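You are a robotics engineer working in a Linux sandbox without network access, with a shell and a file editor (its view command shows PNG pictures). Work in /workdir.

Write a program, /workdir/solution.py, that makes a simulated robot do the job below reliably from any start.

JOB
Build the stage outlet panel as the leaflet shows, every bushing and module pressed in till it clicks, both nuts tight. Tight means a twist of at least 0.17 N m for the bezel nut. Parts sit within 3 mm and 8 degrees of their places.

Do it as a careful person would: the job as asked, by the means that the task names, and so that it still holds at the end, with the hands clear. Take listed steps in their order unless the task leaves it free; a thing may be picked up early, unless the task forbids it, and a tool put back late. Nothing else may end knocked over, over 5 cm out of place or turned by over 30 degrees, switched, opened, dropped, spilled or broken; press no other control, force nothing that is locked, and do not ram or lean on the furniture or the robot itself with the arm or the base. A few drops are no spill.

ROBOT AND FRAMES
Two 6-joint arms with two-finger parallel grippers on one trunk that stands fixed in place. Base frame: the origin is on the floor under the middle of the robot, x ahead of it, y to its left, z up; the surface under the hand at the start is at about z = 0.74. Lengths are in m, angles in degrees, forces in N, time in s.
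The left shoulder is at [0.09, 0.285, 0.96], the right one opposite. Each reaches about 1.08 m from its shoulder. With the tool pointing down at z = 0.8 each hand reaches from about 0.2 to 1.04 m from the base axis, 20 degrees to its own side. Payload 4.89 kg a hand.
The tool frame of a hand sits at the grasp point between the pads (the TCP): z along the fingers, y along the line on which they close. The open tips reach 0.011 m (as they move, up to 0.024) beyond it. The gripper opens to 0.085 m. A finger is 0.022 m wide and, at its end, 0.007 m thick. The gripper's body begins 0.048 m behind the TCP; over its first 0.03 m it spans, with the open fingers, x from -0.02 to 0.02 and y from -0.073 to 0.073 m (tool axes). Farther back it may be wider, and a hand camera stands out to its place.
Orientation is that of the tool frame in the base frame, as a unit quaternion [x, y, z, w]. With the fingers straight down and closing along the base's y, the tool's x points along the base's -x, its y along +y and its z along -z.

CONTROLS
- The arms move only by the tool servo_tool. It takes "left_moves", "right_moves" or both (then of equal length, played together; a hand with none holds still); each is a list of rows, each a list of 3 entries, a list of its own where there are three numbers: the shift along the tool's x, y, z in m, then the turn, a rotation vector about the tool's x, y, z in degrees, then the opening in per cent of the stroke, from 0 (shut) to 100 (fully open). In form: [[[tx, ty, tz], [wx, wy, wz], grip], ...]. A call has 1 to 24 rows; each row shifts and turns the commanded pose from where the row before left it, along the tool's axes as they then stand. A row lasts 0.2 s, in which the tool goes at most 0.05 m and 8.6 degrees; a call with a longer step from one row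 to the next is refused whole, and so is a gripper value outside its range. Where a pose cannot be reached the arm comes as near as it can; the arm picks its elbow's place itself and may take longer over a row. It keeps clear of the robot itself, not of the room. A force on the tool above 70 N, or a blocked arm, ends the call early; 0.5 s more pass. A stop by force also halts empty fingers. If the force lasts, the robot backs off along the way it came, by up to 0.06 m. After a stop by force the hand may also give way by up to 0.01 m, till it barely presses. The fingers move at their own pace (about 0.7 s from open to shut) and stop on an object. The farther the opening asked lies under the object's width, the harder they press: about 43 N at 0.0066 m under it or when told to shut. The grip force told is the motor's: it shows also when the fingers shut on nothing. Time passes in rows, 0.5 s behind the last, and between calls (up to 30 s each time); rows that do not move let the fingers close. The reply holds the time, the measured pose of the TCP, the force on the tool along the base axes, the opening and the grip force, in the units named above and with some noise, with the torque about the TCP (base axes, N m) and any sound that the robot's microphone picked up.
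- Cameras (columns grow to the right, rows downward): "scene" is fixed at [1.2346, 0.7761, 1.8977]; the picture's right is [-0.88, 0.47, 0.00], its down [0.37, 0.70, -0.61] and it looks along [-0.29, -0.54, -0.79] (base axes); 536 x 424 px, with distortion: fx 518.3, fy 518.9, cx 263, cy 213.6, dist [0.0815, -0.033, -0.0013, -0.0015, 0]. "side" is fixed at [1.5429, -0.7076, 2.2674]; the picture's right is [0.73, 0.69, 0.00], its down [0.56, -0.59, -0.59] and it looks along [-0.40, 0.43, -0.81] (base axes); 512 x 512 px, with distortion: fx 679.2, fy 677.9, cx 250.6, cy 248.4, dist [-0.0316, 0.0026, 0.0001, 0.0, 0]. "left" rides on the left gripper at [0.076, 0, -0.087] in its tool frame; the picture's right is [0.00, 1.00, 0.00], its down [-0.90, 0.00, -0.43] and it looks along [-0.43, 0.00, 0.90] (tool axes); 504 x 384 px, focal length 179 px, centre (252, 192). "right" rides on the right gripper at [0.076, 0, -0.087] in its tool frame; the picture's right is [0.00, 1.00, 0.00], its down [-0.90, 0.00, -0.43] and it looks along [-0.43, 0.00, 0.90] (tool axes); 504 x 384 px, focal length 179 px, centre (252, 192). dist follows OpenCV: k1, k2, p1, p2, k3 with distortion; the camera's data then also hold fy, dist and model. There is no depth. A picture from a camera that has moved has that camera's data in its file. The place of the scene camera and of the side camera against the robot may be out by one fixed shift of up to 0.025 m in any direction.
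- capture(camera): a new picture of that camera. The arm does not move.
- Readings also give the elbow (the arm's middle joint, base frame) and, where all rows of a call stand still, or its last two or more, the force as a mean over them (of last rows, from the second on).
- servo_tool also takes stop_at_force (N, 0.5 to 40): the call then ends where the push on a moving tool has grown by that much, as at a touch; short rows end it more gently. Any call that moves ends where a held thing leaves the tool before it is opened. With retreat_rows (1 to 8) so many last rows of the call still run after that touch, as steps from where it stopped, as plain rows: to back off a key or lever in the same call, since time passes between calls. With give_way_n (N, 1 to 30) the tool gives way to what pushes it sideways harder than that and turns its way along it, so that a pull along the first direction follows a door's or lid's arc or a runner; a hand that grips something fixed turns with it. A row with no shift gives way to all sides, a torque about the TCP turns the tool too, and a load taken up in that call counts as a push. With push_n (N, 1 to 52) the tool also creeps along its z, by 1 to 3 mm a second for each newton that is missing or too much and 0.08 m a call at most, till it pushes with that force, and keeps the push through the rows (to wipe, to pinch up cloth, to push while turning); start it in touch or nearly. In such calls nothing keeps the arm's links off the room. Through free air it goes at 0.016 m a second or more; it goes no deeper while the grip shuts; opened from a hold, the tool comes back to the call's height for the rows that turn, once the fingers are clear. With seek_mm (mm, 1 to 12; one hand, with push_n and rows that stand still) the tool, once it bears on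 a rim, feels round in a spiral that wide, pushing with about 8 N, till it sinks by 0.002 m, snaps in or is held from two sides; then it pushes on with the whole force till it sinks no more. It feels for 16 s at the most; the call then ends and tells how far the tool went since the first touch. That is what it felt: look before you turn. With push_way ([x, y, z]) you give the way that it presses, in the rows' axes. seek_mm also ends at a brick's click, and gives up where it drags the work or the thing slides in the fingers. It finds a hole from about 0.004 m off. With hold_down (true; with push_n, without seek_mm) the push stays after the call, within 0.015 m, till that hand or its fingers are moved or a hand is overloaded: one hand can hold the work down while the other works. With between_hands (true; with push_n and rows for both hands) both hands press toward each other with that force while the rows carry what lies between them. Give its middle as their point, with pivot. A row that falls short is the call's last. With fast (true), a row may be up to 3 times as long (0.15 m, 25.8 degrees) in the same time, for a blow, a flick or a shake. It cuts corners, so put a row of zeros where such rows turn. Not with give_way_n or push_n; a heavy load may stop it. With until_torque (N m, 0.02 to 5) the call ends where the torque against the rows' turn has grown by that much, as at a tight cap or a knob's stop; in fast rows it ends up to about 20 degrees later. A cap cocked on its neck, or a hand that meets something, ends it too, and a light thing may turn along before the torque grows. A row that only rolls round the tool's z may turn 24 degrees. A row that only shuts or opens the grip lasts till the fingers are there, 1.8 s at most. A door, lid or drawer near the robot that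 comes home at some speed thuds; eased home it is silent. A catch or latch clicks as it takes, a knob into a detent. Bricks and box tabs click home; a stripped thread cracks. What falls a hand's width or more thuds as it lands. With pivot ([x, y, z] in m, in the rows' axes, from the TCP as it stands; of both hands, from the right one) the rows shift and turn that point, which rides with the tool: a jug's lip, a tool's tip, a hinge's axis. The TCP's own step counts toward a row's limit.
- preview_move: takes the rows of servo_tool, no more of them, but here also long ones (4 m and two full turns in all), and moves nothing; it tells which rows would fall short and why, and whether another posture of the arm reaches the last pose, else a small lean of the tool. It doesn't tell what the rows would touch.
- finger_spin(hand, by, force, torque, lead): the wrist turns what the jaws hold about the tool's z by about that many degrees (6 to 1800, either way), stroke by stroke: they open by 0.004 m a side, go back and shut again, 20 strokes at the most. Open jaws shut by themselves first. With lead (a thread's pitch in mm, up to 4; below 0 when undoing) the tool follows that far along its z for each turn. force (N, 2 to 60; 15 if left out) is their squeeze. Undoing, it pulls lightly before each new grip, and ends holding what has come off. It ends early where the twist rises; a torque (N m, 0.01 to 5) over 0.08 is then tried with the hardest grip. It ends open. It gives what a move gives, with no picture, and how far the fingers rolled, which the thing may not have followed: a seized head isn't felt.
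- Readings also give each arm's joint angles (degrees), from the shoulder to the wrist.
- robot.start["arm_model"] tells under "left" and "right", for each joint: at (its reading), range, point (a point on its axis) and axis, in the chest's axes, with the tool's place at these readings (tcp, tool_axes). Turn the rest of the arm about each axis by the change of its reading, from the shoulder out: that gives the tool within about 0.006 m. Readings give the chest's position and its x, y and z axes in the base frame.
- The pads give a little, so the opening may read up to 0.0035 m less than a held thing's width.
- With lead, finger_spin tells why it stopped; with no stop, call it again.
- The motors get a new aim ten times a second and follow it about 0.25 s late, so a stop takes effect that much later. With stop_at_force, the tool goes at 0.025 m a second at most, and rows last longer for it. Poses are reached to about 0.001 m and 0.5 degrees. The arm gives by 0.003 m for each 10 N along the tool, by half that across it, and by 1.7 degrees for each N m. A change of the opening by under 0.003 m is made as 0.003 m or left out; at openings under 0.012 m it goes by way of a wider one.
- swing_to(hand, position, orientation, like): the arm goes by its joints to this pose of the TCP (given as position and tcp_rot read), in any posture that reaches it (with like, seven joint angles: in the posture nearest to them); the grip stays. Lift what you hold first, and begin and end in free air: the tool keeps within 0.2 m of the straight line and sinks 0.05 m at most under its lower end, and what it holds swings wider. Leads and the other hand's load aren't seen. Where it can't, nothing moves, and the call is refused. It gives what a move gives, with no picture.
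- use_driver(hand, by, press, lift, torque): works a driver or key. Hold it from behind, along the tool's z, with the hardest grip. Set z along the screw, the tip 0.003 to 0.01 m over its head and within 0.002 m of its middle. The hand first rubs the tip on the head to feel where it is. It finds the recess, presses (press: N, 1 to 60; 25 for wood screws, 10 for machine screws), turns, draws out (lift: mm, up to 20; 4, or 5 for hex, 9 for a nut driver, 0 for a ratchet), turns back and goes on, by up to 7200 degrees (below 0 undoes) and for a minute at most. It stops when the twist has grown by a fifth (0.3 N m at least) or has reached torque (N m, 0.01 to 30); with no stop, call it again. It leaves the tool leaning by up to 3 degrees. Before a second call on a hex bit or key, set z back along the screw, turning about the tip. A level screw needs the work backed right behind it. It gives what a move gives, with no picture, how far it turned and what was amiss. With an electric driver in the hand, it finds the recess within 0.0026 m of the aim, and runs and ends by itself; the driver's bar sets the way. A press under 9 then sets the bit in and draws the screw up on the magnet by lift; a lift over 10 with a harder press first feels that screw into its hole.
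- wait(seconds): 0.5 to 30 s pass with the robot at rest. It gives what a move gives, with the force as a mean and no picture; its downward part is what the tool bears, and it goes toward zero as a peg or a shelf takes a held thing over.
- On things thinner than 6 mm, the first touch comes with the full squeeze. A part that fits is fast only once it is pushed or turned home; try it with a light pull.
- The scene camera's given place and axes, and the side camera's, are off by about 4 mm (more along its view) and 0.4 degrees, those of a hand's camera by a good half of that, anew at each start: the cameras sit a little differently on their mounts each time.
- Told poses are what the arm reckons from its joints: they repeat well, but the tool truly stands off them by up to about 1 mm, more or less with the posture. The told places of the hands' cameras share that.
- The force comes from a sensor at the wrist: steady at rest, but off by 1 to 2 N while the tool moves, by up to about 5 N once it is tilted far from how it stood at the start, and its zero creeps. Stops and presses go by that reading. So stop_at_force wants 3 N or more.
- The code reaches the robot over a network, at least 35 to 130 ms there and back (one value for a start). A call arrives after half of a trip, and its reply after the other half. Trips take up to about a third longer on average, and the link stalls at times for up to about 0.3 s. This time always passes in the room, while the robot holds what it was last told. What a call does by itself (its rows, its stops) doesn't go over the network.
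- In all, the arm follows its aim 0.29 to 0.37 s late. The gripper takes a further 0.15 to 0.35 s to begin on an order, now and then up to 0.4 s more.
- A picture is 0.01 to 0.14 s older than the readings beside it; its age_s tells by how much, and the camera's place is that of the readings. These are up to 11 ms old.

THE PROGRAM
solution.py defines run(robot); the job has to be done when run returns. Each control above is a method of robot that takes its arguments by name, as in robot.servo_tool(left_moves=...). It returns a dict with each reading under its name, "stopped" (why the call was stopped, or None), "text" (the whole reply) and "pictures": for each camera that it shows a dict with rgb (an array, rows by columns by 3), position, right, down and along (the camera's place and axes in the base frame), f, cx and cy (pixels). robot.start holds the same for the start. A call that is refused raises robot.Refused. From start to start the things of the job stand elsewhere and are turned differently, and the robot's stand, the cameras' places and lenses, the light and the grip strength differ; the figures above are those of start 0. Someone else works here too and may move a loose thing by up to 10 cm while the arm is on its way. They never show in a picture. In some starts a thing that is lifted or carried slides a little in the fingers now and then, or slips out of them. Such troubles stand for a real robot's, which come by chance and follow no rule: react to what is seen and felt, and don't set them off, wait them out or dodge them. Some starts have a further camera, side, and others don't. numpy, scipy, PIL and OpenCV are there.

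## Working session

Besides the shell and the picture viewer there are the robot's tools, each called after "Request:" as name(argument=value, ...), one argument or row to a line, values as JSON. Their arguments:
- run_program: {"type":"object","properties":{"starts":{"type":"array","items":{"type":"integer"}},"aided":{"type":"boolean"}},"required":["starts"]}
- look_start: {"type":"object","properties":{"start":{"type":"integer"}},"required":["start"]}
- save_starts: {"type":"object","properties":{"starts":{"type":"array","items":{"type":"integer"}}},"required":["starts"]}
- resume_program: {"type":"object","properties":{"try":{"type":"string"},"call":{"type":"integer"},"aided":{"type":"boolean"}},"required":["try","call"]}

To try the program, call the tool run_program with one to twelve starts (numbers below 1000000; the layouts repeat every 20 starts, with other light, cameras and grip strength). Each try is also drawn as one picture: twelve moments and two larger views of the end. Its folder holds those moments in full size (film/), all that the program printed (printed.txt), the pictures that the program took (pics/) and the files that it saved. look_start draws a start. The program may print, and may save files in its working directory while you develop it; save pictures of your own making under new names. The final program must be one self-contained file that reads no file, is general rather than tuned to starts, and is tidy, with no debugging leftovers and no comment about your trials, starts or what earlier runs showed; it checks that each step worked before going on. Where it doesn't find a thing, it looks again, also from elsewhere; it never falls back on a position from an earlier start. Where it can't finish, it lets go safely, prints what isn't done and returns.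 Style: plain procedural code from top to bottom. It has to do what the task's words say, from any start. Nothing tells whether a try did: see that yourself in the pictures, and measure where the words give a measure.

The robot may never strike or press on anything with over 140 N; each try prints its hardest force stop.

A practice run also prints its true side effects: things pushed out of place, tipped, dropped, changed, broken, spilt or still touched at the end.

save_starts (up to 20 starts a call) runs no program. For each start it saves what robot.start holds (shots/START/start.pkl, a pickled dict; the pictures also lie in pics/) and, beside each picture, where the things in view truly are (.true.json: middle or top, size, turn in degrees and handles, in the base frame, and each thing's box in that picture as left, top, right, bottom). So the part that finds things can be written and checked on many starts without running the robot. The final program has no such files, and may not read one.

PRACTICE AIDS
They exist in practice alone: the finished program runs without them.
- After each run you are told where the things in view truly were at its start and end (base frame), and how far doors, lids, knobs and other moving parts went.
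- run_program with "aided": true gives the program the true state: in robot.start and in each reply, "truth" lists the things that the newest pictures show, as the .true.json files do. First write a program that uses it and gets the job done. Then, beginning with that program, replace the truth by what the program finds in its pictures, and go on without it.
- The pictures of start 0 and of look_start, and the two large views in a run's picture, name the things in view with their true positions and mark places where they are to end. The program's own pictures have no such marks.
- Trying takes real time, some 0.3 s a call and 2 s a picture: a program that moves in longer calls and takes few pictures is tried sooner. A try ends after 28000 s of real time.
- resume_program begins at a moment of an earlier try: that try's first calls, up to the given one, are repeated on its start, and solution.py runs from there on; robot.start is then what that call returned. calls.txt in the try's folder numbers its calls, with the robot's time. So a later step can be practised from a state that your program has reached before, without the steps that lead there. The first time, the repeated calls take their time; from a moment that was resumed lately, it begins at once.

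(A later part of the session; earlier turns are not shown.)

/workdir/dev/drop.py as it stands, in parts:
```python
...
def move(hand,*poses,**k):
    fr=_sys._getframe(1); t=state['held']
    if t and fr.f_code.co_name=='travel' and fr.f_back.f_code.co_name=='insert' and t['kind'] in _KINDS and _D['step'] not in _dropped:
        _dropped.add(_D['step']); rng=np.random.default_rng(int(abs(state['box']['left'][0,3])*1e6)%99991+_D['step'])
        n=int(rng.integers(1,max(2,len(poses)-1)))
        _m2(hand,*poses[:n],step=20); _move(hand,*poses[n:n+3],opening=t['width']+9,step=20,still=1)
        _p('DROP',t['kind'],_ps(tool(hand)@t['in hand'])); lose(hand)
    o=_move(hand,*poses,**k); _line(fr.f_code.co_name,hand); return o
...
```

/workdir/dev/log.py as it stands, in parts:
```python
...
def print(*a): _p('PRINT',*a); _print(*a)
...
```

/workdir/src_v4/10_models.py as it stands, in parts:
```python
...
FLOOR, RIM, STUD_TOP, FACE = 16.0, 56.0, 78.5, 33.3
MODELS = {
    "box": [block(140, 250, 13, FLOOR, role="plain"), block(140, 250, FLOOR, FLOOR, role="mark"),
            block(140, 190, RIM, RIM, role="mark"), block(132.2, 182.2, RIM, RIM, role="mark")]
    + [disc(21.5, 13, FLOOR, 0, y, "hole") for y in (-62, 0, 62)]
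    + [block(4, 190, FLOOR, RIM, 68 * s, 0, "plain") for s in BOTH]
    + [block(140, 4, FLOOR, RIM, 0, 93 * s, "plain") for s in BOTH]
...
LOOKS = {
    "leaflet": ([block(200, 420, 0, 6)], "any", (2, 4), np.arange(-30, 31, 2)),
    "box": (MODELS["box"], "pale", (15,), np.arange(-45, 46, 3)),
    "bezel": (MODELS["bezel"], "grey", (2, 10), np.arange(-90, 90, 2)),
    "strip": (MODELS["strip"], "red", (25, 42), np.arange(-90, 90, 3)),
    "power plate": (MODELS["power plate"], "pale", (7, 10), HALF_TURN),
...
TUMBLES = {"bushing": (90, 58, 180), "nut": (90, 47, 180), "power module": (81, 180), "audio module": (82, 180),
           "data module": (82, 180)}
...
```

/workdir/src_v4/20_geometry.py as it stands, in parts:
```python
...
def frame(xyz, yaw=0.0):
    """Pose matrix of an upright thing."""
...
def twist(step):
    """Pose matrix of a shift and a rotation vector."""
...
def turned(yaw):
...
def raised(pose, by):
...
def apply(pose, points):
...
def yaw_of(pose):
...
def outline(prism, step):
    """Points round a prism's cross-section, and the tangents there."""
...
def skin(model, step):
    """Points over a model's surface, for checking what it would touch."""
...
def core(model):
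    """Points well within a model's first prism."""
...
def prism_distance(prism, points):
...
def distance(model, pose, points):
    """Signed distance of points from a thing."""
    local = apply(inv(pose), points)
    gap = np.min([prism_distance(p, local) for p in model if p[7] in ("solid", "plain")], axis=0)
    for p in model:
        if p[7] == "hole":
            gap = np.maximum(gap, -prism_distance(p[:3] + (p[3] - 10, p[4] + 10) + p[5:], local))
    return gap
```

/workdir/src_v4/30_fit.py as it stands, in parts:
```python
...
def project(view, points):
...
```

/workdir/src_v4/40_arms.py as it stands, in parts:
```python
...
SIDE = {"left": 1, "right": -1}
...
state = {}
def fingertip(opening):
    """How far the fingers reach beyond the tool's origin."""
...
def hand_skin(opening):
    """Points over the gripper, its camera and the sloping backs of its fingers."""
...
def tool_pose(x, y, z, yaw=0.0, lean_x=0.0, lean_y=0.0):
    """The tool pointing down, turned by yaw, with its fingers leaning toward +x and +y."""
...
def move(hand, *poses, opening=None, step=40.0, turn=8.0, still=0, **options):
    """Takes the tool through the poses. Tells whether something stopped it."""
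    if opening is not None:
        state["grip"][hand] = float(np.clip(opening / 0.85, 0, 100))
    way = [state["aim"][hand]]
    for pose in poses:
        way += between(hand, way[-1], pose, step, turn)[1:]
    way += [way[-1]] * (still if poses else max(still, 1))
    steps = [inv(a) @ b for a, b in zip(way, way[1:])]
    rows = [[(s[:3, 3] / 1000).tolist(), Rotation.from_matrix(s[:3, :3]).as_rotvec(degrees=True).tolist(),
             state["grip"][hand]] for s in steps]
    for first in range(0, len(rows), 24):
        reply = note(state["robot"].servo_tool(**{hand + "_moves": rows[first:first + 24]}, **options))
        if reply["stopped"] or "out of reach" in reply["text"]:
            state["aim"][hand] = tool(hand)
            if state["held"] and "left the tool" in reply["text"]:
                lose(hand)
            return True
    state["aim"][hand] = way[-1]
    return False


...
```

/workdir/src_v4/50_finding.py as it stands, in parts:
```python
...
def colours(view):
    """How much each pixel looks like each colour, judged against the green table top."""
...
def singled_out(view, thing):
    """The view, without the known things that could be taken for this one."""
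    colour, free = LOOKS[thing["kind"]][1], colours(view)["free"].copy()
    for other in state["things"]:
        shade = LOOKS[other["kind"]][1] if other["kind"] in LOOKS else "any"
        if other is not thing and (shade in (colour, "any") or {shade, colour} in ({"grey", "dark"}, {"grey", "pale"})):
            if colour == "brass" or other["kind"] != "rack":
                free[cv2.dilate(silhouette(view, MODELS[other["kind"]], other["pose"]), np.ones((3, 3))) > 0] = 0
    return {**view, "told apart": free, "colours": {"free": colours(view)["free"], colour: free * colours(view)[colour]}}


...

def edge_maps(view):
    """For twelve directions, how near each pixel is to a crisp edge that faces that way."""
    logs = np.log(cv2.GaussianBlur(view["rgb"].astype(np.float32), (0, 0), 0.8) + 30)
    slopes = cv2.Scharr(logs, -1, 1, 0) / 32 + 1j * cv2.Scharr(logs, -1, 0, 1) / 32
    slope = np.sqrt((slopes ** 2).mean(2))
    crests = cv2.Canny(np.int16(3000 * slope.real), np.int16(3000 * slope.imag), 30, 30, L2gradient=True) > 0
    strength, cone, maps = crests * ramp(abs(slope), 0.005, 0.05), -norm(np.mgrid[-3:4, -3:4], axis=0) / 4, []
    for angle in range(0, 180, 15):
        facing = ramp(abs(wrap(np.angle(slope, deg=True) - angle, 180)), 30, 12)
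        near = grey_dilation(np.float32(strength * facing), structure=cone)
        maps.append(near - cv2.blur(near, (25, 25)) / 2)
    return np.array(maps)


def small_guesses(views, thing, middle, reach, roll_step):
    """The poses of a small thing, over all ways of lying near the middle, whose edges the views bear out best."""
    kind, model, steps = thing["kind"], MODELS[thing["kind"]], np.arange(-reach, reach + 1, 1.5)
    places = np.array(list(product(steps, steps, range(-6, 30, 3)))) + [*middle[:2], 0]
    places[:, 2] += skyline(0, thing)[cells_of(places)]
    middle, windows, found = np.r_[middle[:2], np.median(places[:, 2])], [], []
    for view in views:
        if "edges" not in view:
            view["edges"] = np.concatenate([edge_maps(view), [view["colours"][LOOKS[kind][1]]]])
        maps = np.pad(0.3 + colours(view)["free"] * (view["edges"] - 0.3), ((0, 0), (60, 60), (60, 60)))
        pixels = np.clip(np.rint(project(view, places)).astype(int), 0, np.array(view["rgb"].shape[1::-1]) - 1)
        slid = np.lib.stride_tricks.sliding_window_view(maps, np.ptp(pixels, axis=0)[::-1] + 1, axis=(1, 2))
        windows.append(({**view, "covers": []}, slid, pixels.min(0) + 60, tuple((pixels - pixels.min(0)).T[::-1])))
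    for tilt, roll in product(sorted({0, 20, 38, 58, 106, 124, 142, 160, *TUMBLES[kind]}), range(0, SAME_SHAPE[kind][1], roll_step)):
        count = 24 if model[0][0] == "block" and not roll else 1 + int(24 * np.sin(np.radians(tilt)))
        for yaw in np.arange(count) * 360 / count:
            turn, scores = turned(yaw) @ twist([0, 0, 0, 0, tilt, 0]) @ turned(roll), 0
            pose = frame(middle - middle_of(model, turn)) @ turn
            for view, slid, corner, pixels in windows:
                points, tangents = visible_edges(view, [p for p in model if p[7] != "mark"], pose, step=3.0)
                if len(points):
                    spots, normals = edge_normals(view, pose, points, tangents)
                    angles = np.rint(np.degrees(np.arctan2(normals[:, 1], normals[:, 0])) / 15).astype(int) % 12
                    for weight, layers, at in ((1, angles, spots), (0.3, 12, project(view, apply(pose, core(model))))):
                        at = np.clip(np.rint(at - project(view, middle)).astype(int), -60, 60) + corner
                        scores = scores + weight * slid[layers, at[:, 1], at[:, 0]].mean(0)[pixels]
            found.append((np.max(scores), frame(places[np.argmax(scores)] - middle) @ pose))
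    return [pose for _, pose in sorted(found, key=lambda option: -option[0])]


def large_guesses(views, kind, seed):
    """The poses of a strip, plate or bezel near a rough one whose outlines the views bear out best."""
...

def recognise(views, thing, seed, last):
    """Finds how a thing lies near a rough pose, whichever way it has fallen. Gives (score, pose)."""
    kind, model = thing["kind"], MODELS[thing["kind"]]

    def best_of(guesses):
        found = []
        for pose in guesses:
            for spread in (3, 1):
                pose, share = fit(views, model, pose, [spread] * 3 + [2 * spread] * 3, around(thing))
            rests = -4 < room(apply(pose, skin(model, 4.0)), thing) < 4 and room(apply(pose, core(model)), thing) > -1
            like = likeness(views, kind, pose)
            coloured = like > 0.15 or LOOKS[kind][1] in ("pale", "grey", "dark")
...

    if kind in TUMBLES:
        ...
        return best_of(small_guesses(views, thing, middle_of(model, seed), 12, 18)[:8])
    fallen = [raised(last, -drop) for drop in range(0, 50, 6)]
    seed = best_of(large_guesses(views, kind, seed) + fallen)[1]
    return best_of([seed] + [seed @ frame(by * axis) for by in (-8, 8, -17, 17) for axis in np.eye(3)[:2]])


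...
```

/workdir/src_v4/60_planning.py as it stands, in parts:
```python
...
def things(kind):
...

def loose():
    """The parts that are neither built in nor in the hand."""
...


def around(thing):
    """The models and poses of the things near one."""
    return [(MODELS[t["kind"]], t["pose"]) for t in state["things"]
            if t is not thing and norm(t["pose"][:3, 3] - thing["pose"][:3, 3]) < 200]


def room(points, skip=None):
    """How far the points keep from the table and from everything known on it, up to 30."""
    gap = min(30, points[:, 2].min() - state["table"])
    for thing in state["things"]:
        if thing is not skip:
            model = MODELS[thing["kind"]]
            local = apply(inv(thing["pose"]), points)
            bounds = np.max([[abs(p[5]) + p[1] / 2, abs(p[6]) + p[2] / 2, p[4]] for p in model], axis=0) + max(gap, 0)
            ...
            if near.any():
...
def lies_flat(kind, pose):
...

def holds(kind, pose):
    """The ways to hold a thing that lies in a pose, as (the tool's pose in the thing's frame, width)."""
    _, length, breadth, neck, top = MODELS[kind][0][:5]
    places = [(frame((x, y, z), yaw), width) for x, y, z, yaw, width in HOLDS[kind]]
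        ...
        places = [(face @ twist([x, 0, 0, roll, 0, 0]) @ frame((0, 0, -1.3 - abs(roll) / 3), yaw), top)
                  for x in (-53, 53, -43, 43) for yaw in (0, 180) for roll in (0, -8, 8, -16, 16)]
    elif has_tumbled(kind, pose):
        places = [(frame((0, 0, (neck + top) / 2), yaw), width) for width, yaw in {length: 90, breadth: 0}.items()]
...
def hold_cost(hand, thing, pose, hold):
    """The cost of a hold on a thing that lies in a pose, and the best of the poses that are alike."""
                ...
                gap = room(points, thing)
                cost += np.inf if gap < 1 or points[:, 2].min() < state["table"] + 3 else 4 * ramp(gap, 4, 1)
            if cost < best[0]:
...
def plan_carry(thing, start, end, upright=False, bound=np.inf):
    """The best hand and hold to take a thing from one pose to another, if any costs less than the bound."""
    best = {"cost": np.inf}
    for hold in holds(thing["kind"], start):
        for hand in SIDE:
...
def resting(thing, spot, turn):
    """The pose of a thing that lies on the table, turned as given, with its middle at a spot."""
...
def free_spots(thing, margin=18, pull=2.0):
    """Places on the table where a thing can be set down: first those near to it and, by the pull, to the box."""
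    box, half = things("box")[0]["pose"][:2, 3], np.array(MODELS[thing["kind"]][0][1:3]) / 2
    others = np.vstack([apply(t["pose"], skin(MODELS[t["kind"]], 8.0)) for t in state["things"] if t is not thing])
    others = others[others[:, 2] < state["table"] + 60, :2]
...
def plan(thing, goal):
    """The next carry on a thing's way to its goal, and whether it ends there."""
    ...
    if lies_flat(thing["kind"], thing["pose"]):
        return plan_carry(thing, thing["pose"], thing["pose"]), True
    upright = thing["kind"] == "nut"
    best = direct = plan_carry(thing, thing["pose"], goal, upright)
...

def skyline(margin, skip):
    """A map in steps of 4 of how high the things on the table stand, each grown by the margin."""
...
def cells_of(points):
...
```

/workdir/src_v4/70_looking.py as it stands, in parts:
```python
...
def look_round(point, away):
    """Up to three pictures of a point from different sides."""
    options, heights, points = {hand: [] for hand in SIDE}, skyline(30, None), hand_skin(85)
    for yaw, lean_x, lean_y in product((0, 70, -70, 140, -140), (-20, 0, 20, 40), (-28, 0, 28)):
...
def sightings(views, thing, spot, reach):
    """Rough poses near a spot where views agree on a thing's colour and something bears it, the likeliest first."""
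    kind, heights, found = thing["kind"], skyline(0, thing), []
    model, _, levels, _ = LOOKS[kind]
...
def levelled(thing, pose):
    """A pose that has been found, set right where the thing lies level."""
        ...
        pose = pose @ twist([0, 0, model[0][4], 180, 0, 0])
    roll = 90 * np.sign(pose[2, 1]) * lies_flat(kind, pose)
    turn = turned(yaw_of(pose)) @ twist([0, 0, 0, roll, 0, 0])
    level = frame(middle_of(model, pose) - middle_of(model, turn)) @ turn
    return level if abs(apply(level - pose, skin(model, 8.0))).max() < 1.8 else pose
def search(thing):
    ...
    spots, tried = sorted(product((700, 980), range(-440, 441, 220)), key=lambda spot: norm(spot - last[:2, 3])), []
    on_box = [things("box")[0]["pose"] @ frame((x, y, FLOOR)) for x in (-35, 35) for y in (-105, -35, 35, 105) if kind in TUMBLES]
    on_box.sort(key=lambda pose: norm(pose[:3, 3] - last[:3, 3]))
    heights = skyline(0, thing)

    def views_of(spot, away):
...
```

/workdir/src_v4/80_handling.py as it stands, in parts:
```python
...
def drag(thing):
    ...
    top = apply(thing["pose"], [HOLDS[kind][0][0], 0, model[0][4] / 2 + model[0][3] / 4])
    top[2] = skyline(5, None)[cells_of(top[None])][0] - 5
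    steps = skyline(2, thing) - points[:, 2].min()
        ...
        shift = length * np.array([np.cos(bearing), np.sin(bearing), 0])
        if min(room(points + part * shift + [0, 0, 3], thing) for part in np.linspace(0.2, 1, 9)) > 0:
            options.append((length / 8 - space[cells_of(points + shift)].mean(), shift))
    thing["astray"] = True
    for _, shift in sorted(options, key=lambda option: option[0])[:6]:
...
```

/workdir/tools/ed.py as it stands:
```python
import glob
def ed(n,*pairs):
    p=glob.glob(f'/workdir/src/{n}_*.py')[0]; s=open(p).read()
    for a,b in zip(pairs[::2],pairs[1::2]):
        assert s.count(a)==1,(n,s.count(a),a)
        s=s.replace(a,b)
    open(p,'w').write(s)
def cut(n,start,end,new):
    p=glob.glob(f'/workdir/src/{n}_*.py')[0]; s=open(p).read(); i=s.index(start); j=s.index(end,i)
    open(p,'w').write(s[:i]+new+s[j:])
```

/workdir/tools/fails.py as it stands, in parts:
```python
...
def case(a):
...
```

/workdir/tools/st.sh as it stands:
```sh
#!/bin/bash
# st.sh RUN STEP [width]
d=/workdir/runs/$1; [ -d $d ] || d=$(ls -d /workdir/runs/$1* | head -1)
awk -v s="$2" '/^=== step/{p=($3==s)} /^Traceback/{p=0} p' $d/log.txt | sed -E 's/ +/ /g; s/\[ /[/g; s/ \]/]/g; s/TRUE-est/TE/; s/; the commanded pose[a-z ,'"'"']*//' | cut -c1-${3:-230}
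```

View /workdir/runs/024_start31/film.png

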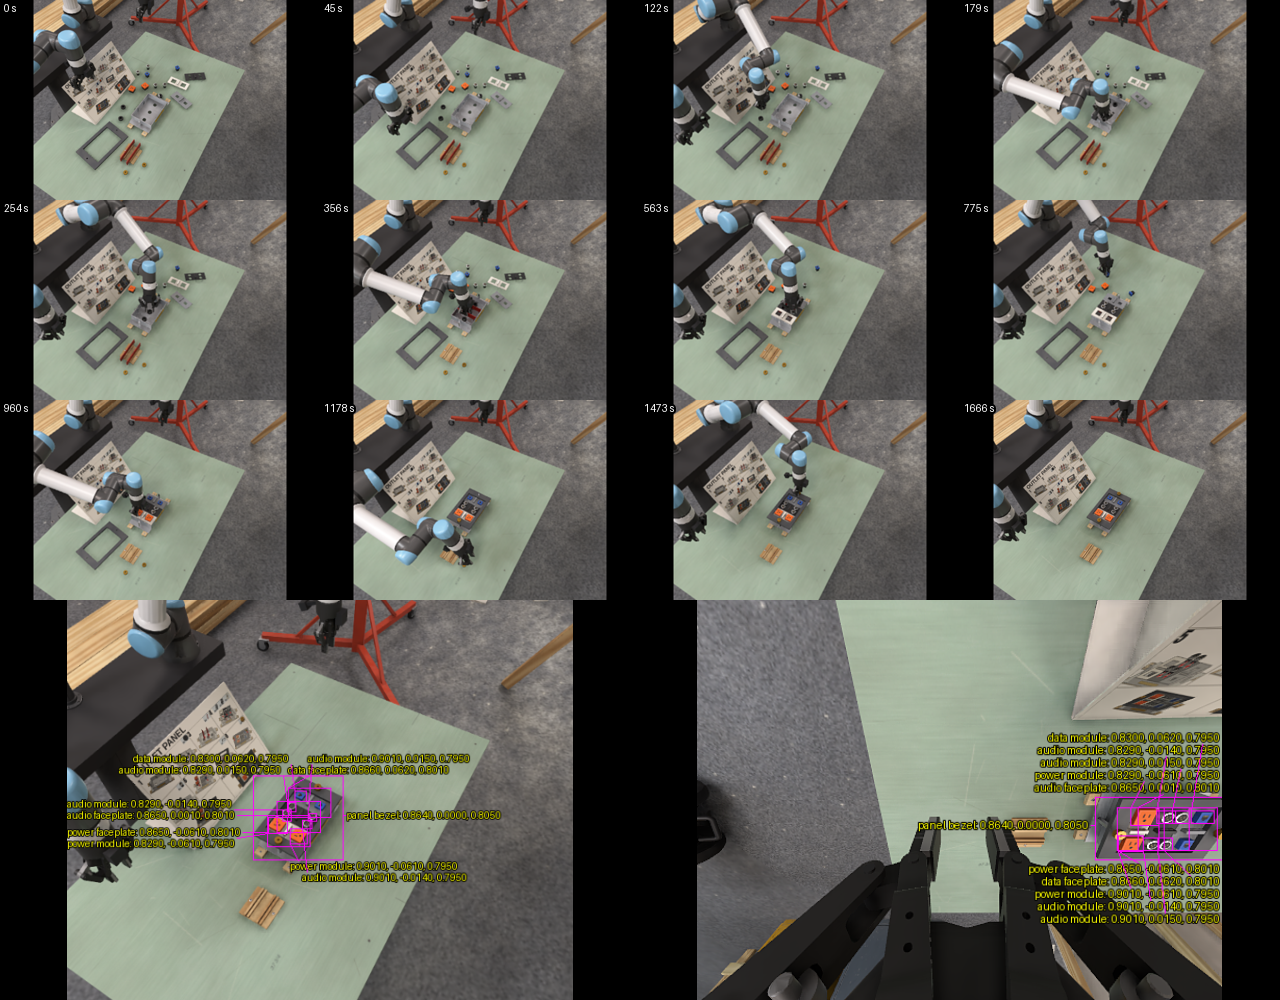

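```bash
cd /workdir && cat > /tmp/e.py <<'EOF'
exec(open('/workdir/tools/ed.py').read())
ed(50,'''def edge_maps(view):
    """For twelve directions, how near each pixel is to a crisp edge that faces that way."""
''','''def edge_maps(view, colour):
    """For twelve directions, how near each pixel is to a crisp edge that faces that way; last, the colour."""
''',
'''    return np.array(maps)
''','''    return 0.3 + colours(view)["free"] * (np.array(maps + [colours(view)[colour]]) - 0.3)
''',
'''        if "edges" not in view:
            view["edges"] = np.concatenate([edge_maps(view), [view["colours"][LOOKS[kind][1]]]])
        maps = np.pad(0.3 + colours(view)["free"] * (view["edges"] - 0.3), ((0, 0), (60, 60), (60, 60)))
''','''        maps = np.pad(view["edges"], ((0, 0), (60, 60), (60, 60)))
''',
'''def recognise(views, thing, seed, last):
    """Finds how a thing lies near a rough pose, whichever way it has fallen. Gives (score, pose)."""
    kind, model = thing["kind"], MODELS[thing["kind"]]
''','''def perches(thing, middle, reach):
    """The poses near the middle in which a plate or the bezel would come to rest on what stands there."""
    model, steps, poses = MODELS[thing["kind"]], np.arange(-reach, reach + 1, 4), []
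    under = np.array(list(product(*[np.linspace(1 - side / 2, side / 2 - 1, int(side / 7)) for side in model[0][1:3]], [model[0][3]])))
    under = under[distance(model, np.eye(4), under) <= 0] - under.mean(0)
    slid = np.lib.stride_tricks.sliding_window_view(np.float32(skyline(2, thing) - 2), (len(steps),) * 2)
    tilts = [twist([0, 0, 0, 0, pitch, 0]) @ twist([0, 0, 0, roll, 0, 0]) for pitch in range(-42, 43, 6) for roll in range(-60, 61, 10)]
    for yaw in range(0, 180, 3):
        turns, levels = turned(yaw) @ np.array(tilts), []
        for turn in turns:
            points = apply(turn, under) + [*middle[:2] - reach, 0]
            levels.append((slid[cells_of(points)] - np.float32(points[:, 2, None, None])).max(0))
        which, i, j = np.nonzero(np.array(levels) < np.min(levels, axis=0) + 1.5)
        laid = turns[which]
        laid[:, :3, 3] = np.c_[middle[0] + steps[i], middle[1] + steps[j], np.array(levels)[which, i, j]]
        poses.append(laid @ frame((0, 0, -model[0][3])))
    return np.concatenate(poses)


def perched_guesses(views, thing, middle):
    """The resting poses of a plate or the bezel whose upper edges the views bear out best."""
    rings = [(*outline(prism, (prism[1] + prism[2]) / 10), prism[4]) for prism in MODELS[thing["kind"]] if prism[7] != "plain"]
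    ends = np.concatenate([[np.c_[ring + step * along, np.tile([z, 1], (len(ring), 1))] for step in (0, 1)]
                           for ring, along, z in rings], axis=1)

    def scores(poses):
        points, total = np.tensordot(ends, poses[:, :3], (2, 2)), 0
        for view in views:
            spots, beside = project(view, points)
            angles = np.rint(np.angle((beside - spots) @ [1j, -1], deg=True) / 15).astype(int) % 12
            at = np.rint(np.clip(spots, 0, np.array(view["rgb"].shape[1::-1]) - 1)).astype(int)
            total = total + view["edges"][angles, at[..., 1], at[..., 0]].mean(0)
        return total

    poses = perches(thing, middle, 72)
    poses = poses[np.argsort(np.concatenate([-scores(part) for part in np.array_split(poses, 300)]))[:300]]
    for step in np.geomspace(5, 0.7, 24):
        options = poses[:, None] @ np.array([twist(step * change) for change in np.vstack([np.eye(7, 6), -np.eye(6)])])
        poses = options[np.arange(len(poses)), scores(options.reshape(-1, 4, 4)).reshape(len(poses), -1).argmax(1)]
    found = []
    for pose in poses[np.argsort(-scores(poses))]:
        if all(abs(ends @ (pose - other).T).max() > 4 for other in found):
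            found.append(pose)
    return found[:5]


def recognise(views, thing, seed, last):
    """Finds how a thing lies near a rough pose, whichever way it has fallen. Gives (score, pose)."""
    kind, model = thing["kind"], MODELS[thing["kind"]]
    views = [{**view, "edges": edge_maps(view, LOOKS[kind][1])} for view in views]
''',
'''            rests = -4 < room(apply(pose, skin(model, 4.0)), thing) < 4 and room(apply(pose, core(model)), thing) > -1
''','''            gap = room(apply(pose, skin(model, 4.0)), thing, *things("leaflet"))
            rests = abs(gap) < 4 and room(apply(pose, core(model)), thing) > -1
''',
'''    fallen = [raised(last, -drop) for drop in range(0, 50, 6)]
    seed = best_of(large_guesses(views, kind, seed) + fallen)[1]
''','''    guesses = large_guesses(views, kind, seed) + [raised(last, -drop) for drop in range(0, 50, 6)]
    seed = best_of(guesses + (perched_guesses(views, thing, seed[:2, 3]) if kind != "strip" else []))[1]
''')
ed(60,'def room(points, skip=None):','def room(points, *skipped):',
'''        if thing is not skip:
            model = MODELS[thing["kind"]]
            local''','''        if all(thing is not other for other in skipped):
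            model = MODELS[thing["kind"]]
            local''')
EOF
python3 /tmp/e.py; for r in 023_start13:8 023_start15:6 023_start18:6 022_start14:17; do tools/st.sh ${r%:*} ${r#*:} 230 | grep -E "RECOG|SEARCH|DROP" | head -5; done; timeout 550 python3 tools/fails.py 023_start13:8 023_start15:6 023_start18:6 022_start14:17
```

```text
DROP power plate [870.5 53.8 815.9] y-1.1 t0.2
SEARCH power plate from [870.5 53.8 815.9] y-1.1 t0.2 at n464
RECOG power plate [472, 474, 476] seed [968.5 87.8 754.9] y-34.0 t0.0 -> [960. 91.4 767.] y-36.3 t29.1 score 0.38 (23.7s) TE [-57.2 6. 20.9] yaw 51.0 tilt 45
RECOG power plate [486, 488, 490] seed [922. 130. 754.9] y-50.0 t0.0 -> [917.2 128.3 764.] y-54.6 t23.7 score 0.33 (21.7s) TE [-14.2 -29.8 23.4] yaw 51.0 tilt 45
RECOG power plate [504, 506, 508] seed [964. 86. 738.9] y-38.0 t0.0 -> [861.1 52.4 773.1] y-1.6 t6.4 score 0.36 (20.6s) TE [44.6 48.6 13.5] yaw 51.0 tilt 45
DROP data plate [871.2 71.8 821.5] y-0.1 t0.2
SEARCH data plate from [871.2 71.8 821.5] y-0.1 t0.2 at n330
RECOG data plate [347, 349, 351] seed [878. 118. 739.7] y30.0 t0.0 -> [872.1 86.4 797.1] y1.1 t1.7 score 0.31 (14.1s) TE [1.6 -7.4 -9.6] yaw 33.0 tilt 34
RECOG data plate [353, 355, 357] seed [928. 104. 739.7] y-62.0 t0.0 -> [872.1 89.8 793.3] y-2.9 t6.9 score 0.28 (13.2s) TE [2. -9.4 -5.7] yaw 33.0 tilt 34
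RECOG data plate [365, 367, 369] seed [966. 120. 755.7] y-82.0 t0.0 -> [872.7 88.4 790.6] y-1.2 t7.4 score 0.31 (13.0s) TE [2. -8.1 -3.] yaw 33.0 tilt 34
DROP data plate [865.9 61.7 806.1] y-0.0 t0.3
SEARCH data plate from [865.9 61.7 806.1] y-0.0 t0.3 at n419
RECOG data plate [451, 453, 455] seed [560. 212. 805.9] y2.0 t0.0 -> [866.6 59.3 790.1] y-0.3 t0.4 score 0.76 (11.1s) TE [-1.6 1.7 -0.6] yaw 0.0 tilt 0
RECOG data plate [457, 459, 461] seed [624. 236. 805.9] y-2.0 t0.0 -> [871.1 58.6 790.2] y2.1 t1.2 score 0.57 (16.3s) TE [-5.8 2.4 -0.7] yaw 0.0 tilt 0
RECOG data plate [476, 478, 480] seed [584. -180. 805.9] y-86.0 t0.0 -> [864.6 45.4 776.6] y-0.9 t0.9 score 0.78 (6.9s) TE [0.4 15.4 12.9] yaw 0.0 tilt 0
DROP bezel [864.9 -0.2 830.4] y0.2 t0.4
SEARCH bezel from [864.9 -0.2 830.4] y0.2 t0.4 at n800
RECOG bezel [816, 818, 820] seed [830. 52. 739.8] y0.0 t0.0 -> [832.8 33. 727.1] y-2.5 t39.8 score 0.00 (10.2s) TE [29.3 -30.7 74.1] yaw 0.0 tilt 0
RECOG bezel [822, 824, 826] seed [882. -6. 789.8] y0.0 t0.0 -> [882.7 1. 800.3] y0.0 t0.5 score 0.69 (14.2s) TE [-17.7 0. -0.3] yaw 0.0 tilt 0
RECOG bezel [856, 858, 860] seed [676. -168. 789.8] y-88.0 t0.0 -> [683. -146.3 782.1] y-87.5 t3.1 score 0.27 (8.3s) TE [182.2 147.5 17.9] yaw 0.0 tilt 0
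023_start13:8 [486, 488, 490] seed [922. 130. 755.] -50 true [([0.907, 0.101, 0.798], 141.0, 45)] got [907. 100. 797.] 44 1.04 was 0.33 like 0.63 43s
023_start15:6 [347, 349, 351] seed [878. 118. 740.] 30 true [([0.874, 0.079, 0.799], 123.0, 34)] got [875.  79. 799.] 34 1.05 was 0.31 like 0.47 32s
023_start18:6 [457, 459, 461] seed [624. 236. 806.] -2 true [([0.865, 0.061, 0.801], 90.0, 0)] got [859.  63. 790.] 10 0.67 was 0.57 like 0.00 24s
022_start14:17 [822, 824, 826] seed [882.  -6. 790.] 0 true [([0.865, 0.001, 0.805], 90.0, 0)] got [865.   1. 805.] 0 1.17 was 0.69 like 0.73 59s
```

View /workdir/v/a.png

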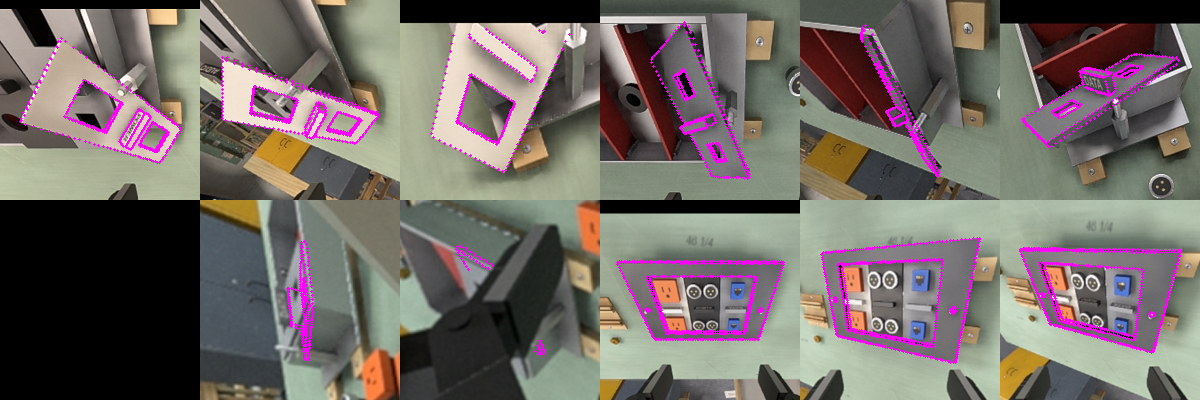

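```bash
cd /workdir && cat > /tmp/e.py <<'EOF'
exec(open('/workdir/tools/ed.py').read())
ed(60,'def skyline(margin, skip):','def skyline(margin, *skipped):',
'''    for thing in state["things"]:
        for prism in MODELS[thing["kind"]] if thing is not skip else []:
''','''    for thing in all_but(*skipped):
        for prism in MODELS[thing["kind"]]:
''',
'''def loose():''','''def all_but(*skipped):
    return [thing for thing in state["things"] if all(thing is not other for other in skipped)]


def loose():''',
'''    return [(MODELS[t["kind"]], t["pose"]) for t in state["things"]
            if t is not thing and norm(t["pose"][:3, 3] - thing["pose"][:3, 3]) < 200]
''','''    return [(MODELS[t["kind"]], t["pose"]) for t in all_but(thing) if norm(t["pose"][:3, 3] - thing["pose"][:3, 3]) < 200]
''',
'''8.0)) for t in state["things"] if t is not thing])''','''8.0)) for t in all_but(thing)])''')
cut(60,'''    for thing in state["things"]:
        if all(thing is not other''','    return gap\n','''    for thing in all_but(*skipped):
        model = MODELS[thing["kind"]]
        local = apply(inv(thing["pose"]), points)
        bounds = np.max([[abs(p[5]) + p[1] / 2, abs(p[6]) + p[2] / 2, p[4]] for p in model], axis=0) + max(gap, 0)
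        near = (abs(local[:, :2]) < bounds[:2]).all(1) & (local[:, 2] < bounds[2])
        if near.any():
            gap = min(gap, distance(model, thing["pose"], points[near]).min())
''')
cut(60,'''    for other in state["things"]:
        if other is not skip:''','    return True\n','''    for other in all_but(skip):
        prism = MODELS[other["kind"]][0]
        flat = frame(other["pose"][:3, 3], yaw_of(other["pose"]))
        if prism_distance(prism[:3] + (-99, 199) + prism[5:], apply(inv(flat), points)).min() < 0:
            return False
''')
ed(70,'skyline(30, None)','skyline(30)',
'kind, heights, found = thing["kind"], skyline(0, thing), []','kind, heights, found = thing["kind"], skyline(0, thing, *things("leaflet")), []',
'''    on_box = [things("box")[0]["pose"] @ frame((x, y, FLOOR)) for x in (-35, 35) for y in (-105, -35, 35, 105) if kind in TUMBLES]
    on_box.sort(key=lambda pose: norm(pose[:3, 3] - last[:3, 3]))
    heights = skyline(0, thing)
''','''    tiles = product((-35, 35), (-105, -35, 35, 105)) if kind in TUMBLES else product([0], (-65, 0, 65))
    on_box = [things("box")[0]["pose"] @ frame((x, y, FLOOR)) for x, y in tiles]
    on_box.sort(key=lambda pose: norm(pose[:3, 3] - last[:3, 3]))
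    heights = skyline(0, thing, *things("leaflet"))
''')
ed(80,'skyline(5, None)','skyline(5)')
ed(50,'''    guesses = large_guesses(views, kind, seed) + [raised(last, -drop) for drop in range(0, 50, 6)]
    seed = best_of(guesses + (perched_guesses(views, thing, seed[:2, 3]) if kind != "strip" else []))[1]
''','''    guesses = large_guesses(views, kind, seed)
    if norm(last[:2, 3] - seed[:2, 3]) < 100:
        guesses += [raised(last, -drop) for drop in range(0, 50, 6)]
    if kind != "strip":
        guesses += perched_guesses(views, thing, seed[:2, 3])
    seed = best_of(guesses)[1]
''')
EOF
python3 /tmp/e.py; tools/st.sh 023_start18 5 200 | grep -v "^  #" | head -20; python3 tools/fails.py 023_start18:5; cat tools/why.py
```

```text
=== step 5 strip at call 310 real 842s
PLAN strip at [935.1 -275.4 745.4] y-90.0 t0.0 cost 2.4 right last True (0.0s) w3 [935.1 -276.8 793. 90. 0. 7.7] [864.2 -31.3 804.1 -0.1 7.7 -0.]
 #312 t706.5 travel l [701.2 450.1 1060.2 -0.2 0. 0.] e[1.2 0.1 0.2] F[0.1 0.1 0.7] T[-0.03, 0.0, -0.02] op 12.7/0.1 
 #313 t711.9 travel r [935.1 -212.4 882.7 90. 0. 7.5] e[-0. -0.2 -1.1] F[-0.7 -0.1 -1.4] T[0.03, -0.09, -0.01] op 13.2/0.1 
 fit/locate strip [314] [935.2 -275.3 745.4] y89.9 t0.3 d[0.1 -0. 0. 0.3 0. -0.1] q0.97 TE [-0.3 0.3 -0.1] yaw 90.0 tilt 0
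 #315 t714.4 travel r [934.5 -276.9 816.4 90.1 -0.3 7.6] e[-1. -0.2 -0.3] F[-1.1 0.2 -1.] T[-0.02, -0.14, -0.02] op 13.2/0.0 
 fit/locate strip [316] [934.8 -274.9 745.3] y90.0 t0.5 d[0.4 0.4 -0. 0.1 0. 0.1] q0.97 TE [0.1 -0.1 -0.1] yaw 90.0 tilt 0
 fit/locate strip [314, 316] [934.9 -275. 745.3] y90.0 t0.4 d[-0.1 -0.2 -0. -0.1 -0. -0.1] q0.98 TE [-0.1 -0. -0.1] yaw 90.0 tilt 0
 #317 t715.5 pick r [935.5 -276.2 816.7 90.1 -0.3 7.6] e[0.1 0.2 0.] F[-0.9 -0.2 -0.6] T[0.04, -0.11, -0.02] op 13.2/0.0 
 #318 t717.6 pick r [935.5 -276.2 792.8 90.1 -0.3 7.6] e[0.3 0.2 -0.1] F[-0.7 0. -0.5] T[0.01, -0.09, -0.01] op 13.2/0.1 
 #319 t719.3 pick r [935.5 -276.2 792.9 90.1 -0.3 7.6] e[0.3 0.2 -0.] F[-0.6 -0.3 -0.6] T[0.05, -0.06, -0.01] op 2.7/36.8 
 #320 t720.8 pick r [935.3 -276. 802.8 90.1 -0.3 7.6] e[0.1 0.4 -0.1] F[-0.7 0. -1.8] T[0.03, -0.08, -0.03] op 2.7/36.1 TE [-0.2 -0.2 0.] yaw 90.0 tilt 0
 fit/check_hold strip [321] [935.3 -275. 755.2] y89.9 t0.5 d[-0.2 -0.3 -0. 0.2 0.1 -0.1] q0.94 TE [-0.5 -0. 0.] yaw 90.0 tilt 0
 #322 t726.9 move r [874. -64.1 854.2 12.3 6.6 0.7] e[0.1 0.1 0.1] F[-0.7 0. -1.5] T[0.0, -0.14, 0.0] op 2.7/37.0 TE [0.3 0.7 0.6] yaw 12.0 tilt 1
DROP strip [865.2 -31.3 806.7] y-0.1 t0.1
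PRINT Trying again: the strip slipped out of the fingers.
 #324 t730.1 free_hand r [864.2 -31. 874.2 0.1 7.8 -0.2] e[0. -0.3 0.1] F[-1. 0.4 -2.4] T[-0.06, -0.18, -0.01] op 11.9/0.1 
SEARCH strip from [865.2 -31.3 806.7] y-0.1 t0.1 at n324
 #325 t732.4 travel r [851.5 -31.1 935.2 0.1 20. -0.1] e[-0. 0.2 -0.3] F[-1.1 0.8 -2.2] T[-0.13, -0.27, -0.04] op 85.3/0.1 
 #327 t735.1 travel r [909.6 -108. 910.9 0.1 -0. 28.1] e[-0.4 -0.2 -0.] F[-1.1 0.3 -0.9] T[-0.01, -0.13, -0.1] op 85.3/0.0 
023_start18:5 [332, 334, 336] seed [857. -27. 722.] 30 true [([0.865, -0.038, 0.765], 30.0, 114)] got [865. -39. 765.] 63 1.15 was 1.15 like 0.90 10s
def gaps_of(hand,at):
    b,st,links=arm_posture(hand,at); L=things('leaflet')[0]
    points = np.linspace([link[0] for link in links], [link[1] for link in links], 20)
    return (distance(MODELS["leaflet"], L["pose"], points.reshape(-1, 3)).reshape(20, -1)-[l[2] for l in links]).min(0).round(0)
def why(t,pose,n=12):
    rows=[]
    for h in holds(t['kind'],t['pose']):
        for turn in ALIKE.get(t['kind'],[0]):
            for hand in SIDE:
                at=pose@turned(turn)@h[0]; b,st,links=arm_posture(hand,at)
                if st<812 and at[2,2]<-0.45:
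                    pts=apply(raised(at,3),hand_skin(h[1]+5)); g=gaps_of(hand,at)
                    rows.append((min(g.min(),40)+min(room(pts,t),3)*10,f"{hand} w{h[1]} {tool_coordinates(hand,at).round(0)} bear {b:.0f} stretch {st:.0f} gaps {g} low {min(e[2]-r for _,e,r in links)-740:.0f} strain {strain(hand,at):.1f} {strain(hand,raised(at,93)):.1f} room {room(pts,t):.1f}"))
    for r in sorted(rows,reverse=True)[:n]: print(r[1])
```

View /workdir/v/a.png

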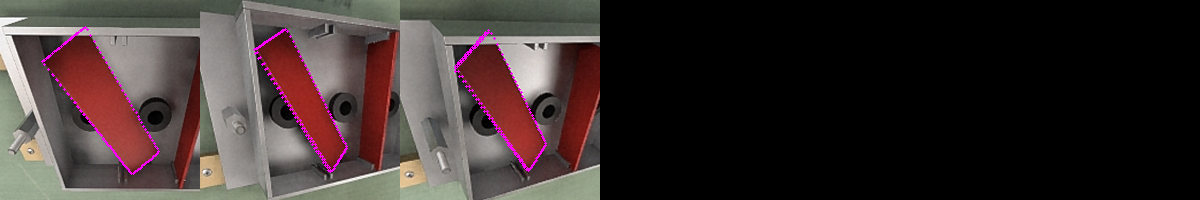

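```bash
cd /workdir && cat > /tmp/t.py <<'EOF'
exec(open('/workdir/tools/fails.py').read().split("if __name__")[0])
vs,t,r,ts=case('023_start18:5'); pose=levelled(t,r[3]); t['pose']=pose; top=39.5
print(pose.round(2))
face = twist([0, 0, top / 2, -90 * np.sign(pose[2, 1]), 0, 0])
rows=[]
for x in range(-60,61,10):
  for roll in (0,-8,8,-16,16,-24,24):
    for pitch in (0,-15,15,-30,30):
      for yaw in (0,180):
        g=face @ twist([x, 0, 0, roll, 0, 0]) @ frame((0, 0, -1.3 - abs(roll) / 3), yaw)@tool_pose(0,0,7*np.sin(np.radians(abs(pitch))),0,pitch)@frame((0,0,-fingertip(top)))
        at=pose@g
        rows.append((room(apply(raised(at,3),hand_skin(top+5)),t),x,roll,pitch,yaw,min(hold_cost(h,t,pose,(g,top))[0] for h in SIDE)))
for q in sorted(rows,reverse=True)[:14]: print(np.round(q,1))
EOF
python3 /tmp/t.py
```

```text
[[  0.86  -0.23   0.45 856.19]
 [  0.51   0.38  -0.77 -23.59]
 [  0.01   0.89   0.45 755.81]
 [  0.     0.     0.     1.  ]]
[  0.8 -10.   16.    0.  180.    inf]
[  0.8 -10.   16.    0.    0.    inf]
[  0.7 -20.   16.    0.  180.    inf]
[  0.7 -20.   16.    0.    0.    inf]
[  0.2 -20.   16.   15.  180.    inf]
[  0.2 -20.   16.  -15.    0.    inf]
[ -0.1 -10.   16.   15.  180.    inf]
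[ -0.1 -10.   16.  -15.    0.    inf]
[ -0.1 -10.    8.    0.  180.    inf]
[ -0.1 -10.    8.    0.    0.    inf]
[ -0.3 -30.   16.   15.  180.    inf]
[ -0.3 -30.   16.  -15.    0.    inf]
[ -0.3 -10.   16.   15.    0.    inf]
[ -0.3 -10.   16.  -15.  180.    inf]
```

```bash
cd /workdir && cat > /tmp/e.py <<'EOF'
exec(open('/workdir/tools/ed.py').read())
ed(60,'''def holds(kind, pose):
    """The ways to hold a thing that lies in a pose, as (the tool's pose in the thing's frame, width)."""
''','''def holds(kind, pose, to_pass_on=False):
    """The ways to hold a thing that lies in a pose, as (the tool's pose in the thing's frame, width)."""
''',
'''                  for x in (-53, 53, -43, 43) for yaw in (0, 180) for roll in (0, -8, 8, -16, 16)]
''','''                  for x in ((-53, 53, -43, 43) if to_pass_on else range(-30, 31, 10))
                  for yaw in (0, 180) for roll in (0, -8, 8, -16, 16)]
''',
'''    for hold in holds(thing["kind"], start):''','''    for hold in holds(thing["kind"], start, to_pass_on=end is start):''',
'''        return plan_carry(thing, thing["pose"], thing["pose"]), True
''','''        best = direct = plan_carry(thing, thing["pose"], thing["pose"])
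        for spot in free_spots(thing, 40)[:6] if direct["cost"] == np.inf else []:
            stop = resting(thing, spot, level_turn("strip", thing["pose"]))
            best = min(best, plan_carry(thing, thing["pose"], stop), key=lambda carry: carry["cost"])
        return best, best is direct
''',
'''def holds(kind''','''def level_turn(kind, pose):
    """How a thing is turned once it has settled from a pose on a level top."""
    return turned(yaw_of(pose)) @ twist([0, 0, 0, 90 * np.sign(pose[2, 1]) * lies_flat(kind, pose), 0, 0])


def holds(kind''',
'''cost += np.inf if gap < 1 or points''','''cost += np.inf if gap < 0.6 or points''')
ed(70,'''    roll = 90 * np.sign(pose[2, 1]) * lies_flat(kind, pose)
    turn = turned(yaw_of(pose)) @ twist([0, 0, 0, roll, 0, 0])
''','''    turn = level_turn(kind, pose)
''')
ed(80,'''        if min(room(points + part * shift + [0, 0, 3], thing) for part in np.linspace(0.2, 1, 9)) > 0:
            options.append((length / 8 - space[cells_of(points + shift)].mean(), shift))
''','''        gap = min(room(points + part * shift + [0, 0, 3], thing) for part in np.linspace(0.2, 1, 9))
        if gap > 0 or length == 15:
            options.append((length / 8 - space[cells_of(points + shift)].mean() + 50 * (gap <= 0), shift))
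''')
EOF
python3 /tmp/e.py; cat > /tmp/t.py <<'EOF'
exec(open('/workdir/tools/fails.py').read().split("if __name__")[0])
vs,t,r,ts=case('023_start18:5'); pose=levelled(t,r[3]); t['pose']=pose; t0=time.time()
c,last=plan(t,state['box']['left']@frame((0,-31,16))); print(c['cost'],last,c.get('hand'),c.get('end'),time.time()-t0)
EOF
python3 /tmp/t.py; (echo '_KINDS=["strip","data plate","audio plate","power plate"]'; cat dev/drop.py) | sed 's/n=int(rng.integers(1,max(2,len(poses)-1)))/n=int(rng.integers(max(1,len(poses)\/\/2),max(len(poses)\/\/2+1,len(poses)-1)))/' > dev/x4.py; grep rng.integers dev/x4.py; python3 tools/mk.py last=8 extra=dev/x4.py
```

```text
inf True None None 8.965790033340454
        n=int(rng.integers(max(1,len(poses)//2),max(len(poses)//2+1,len(poses)-1)))
```

```bash
cd /workdir && sed -i 's/np.inf if gap < 0.6 or points/np.inf if gap < 1 or points/' src/60_planning.py && python3 tools/mk.py last=8 extra=dev/x4.py
```

```text
(no output)
```

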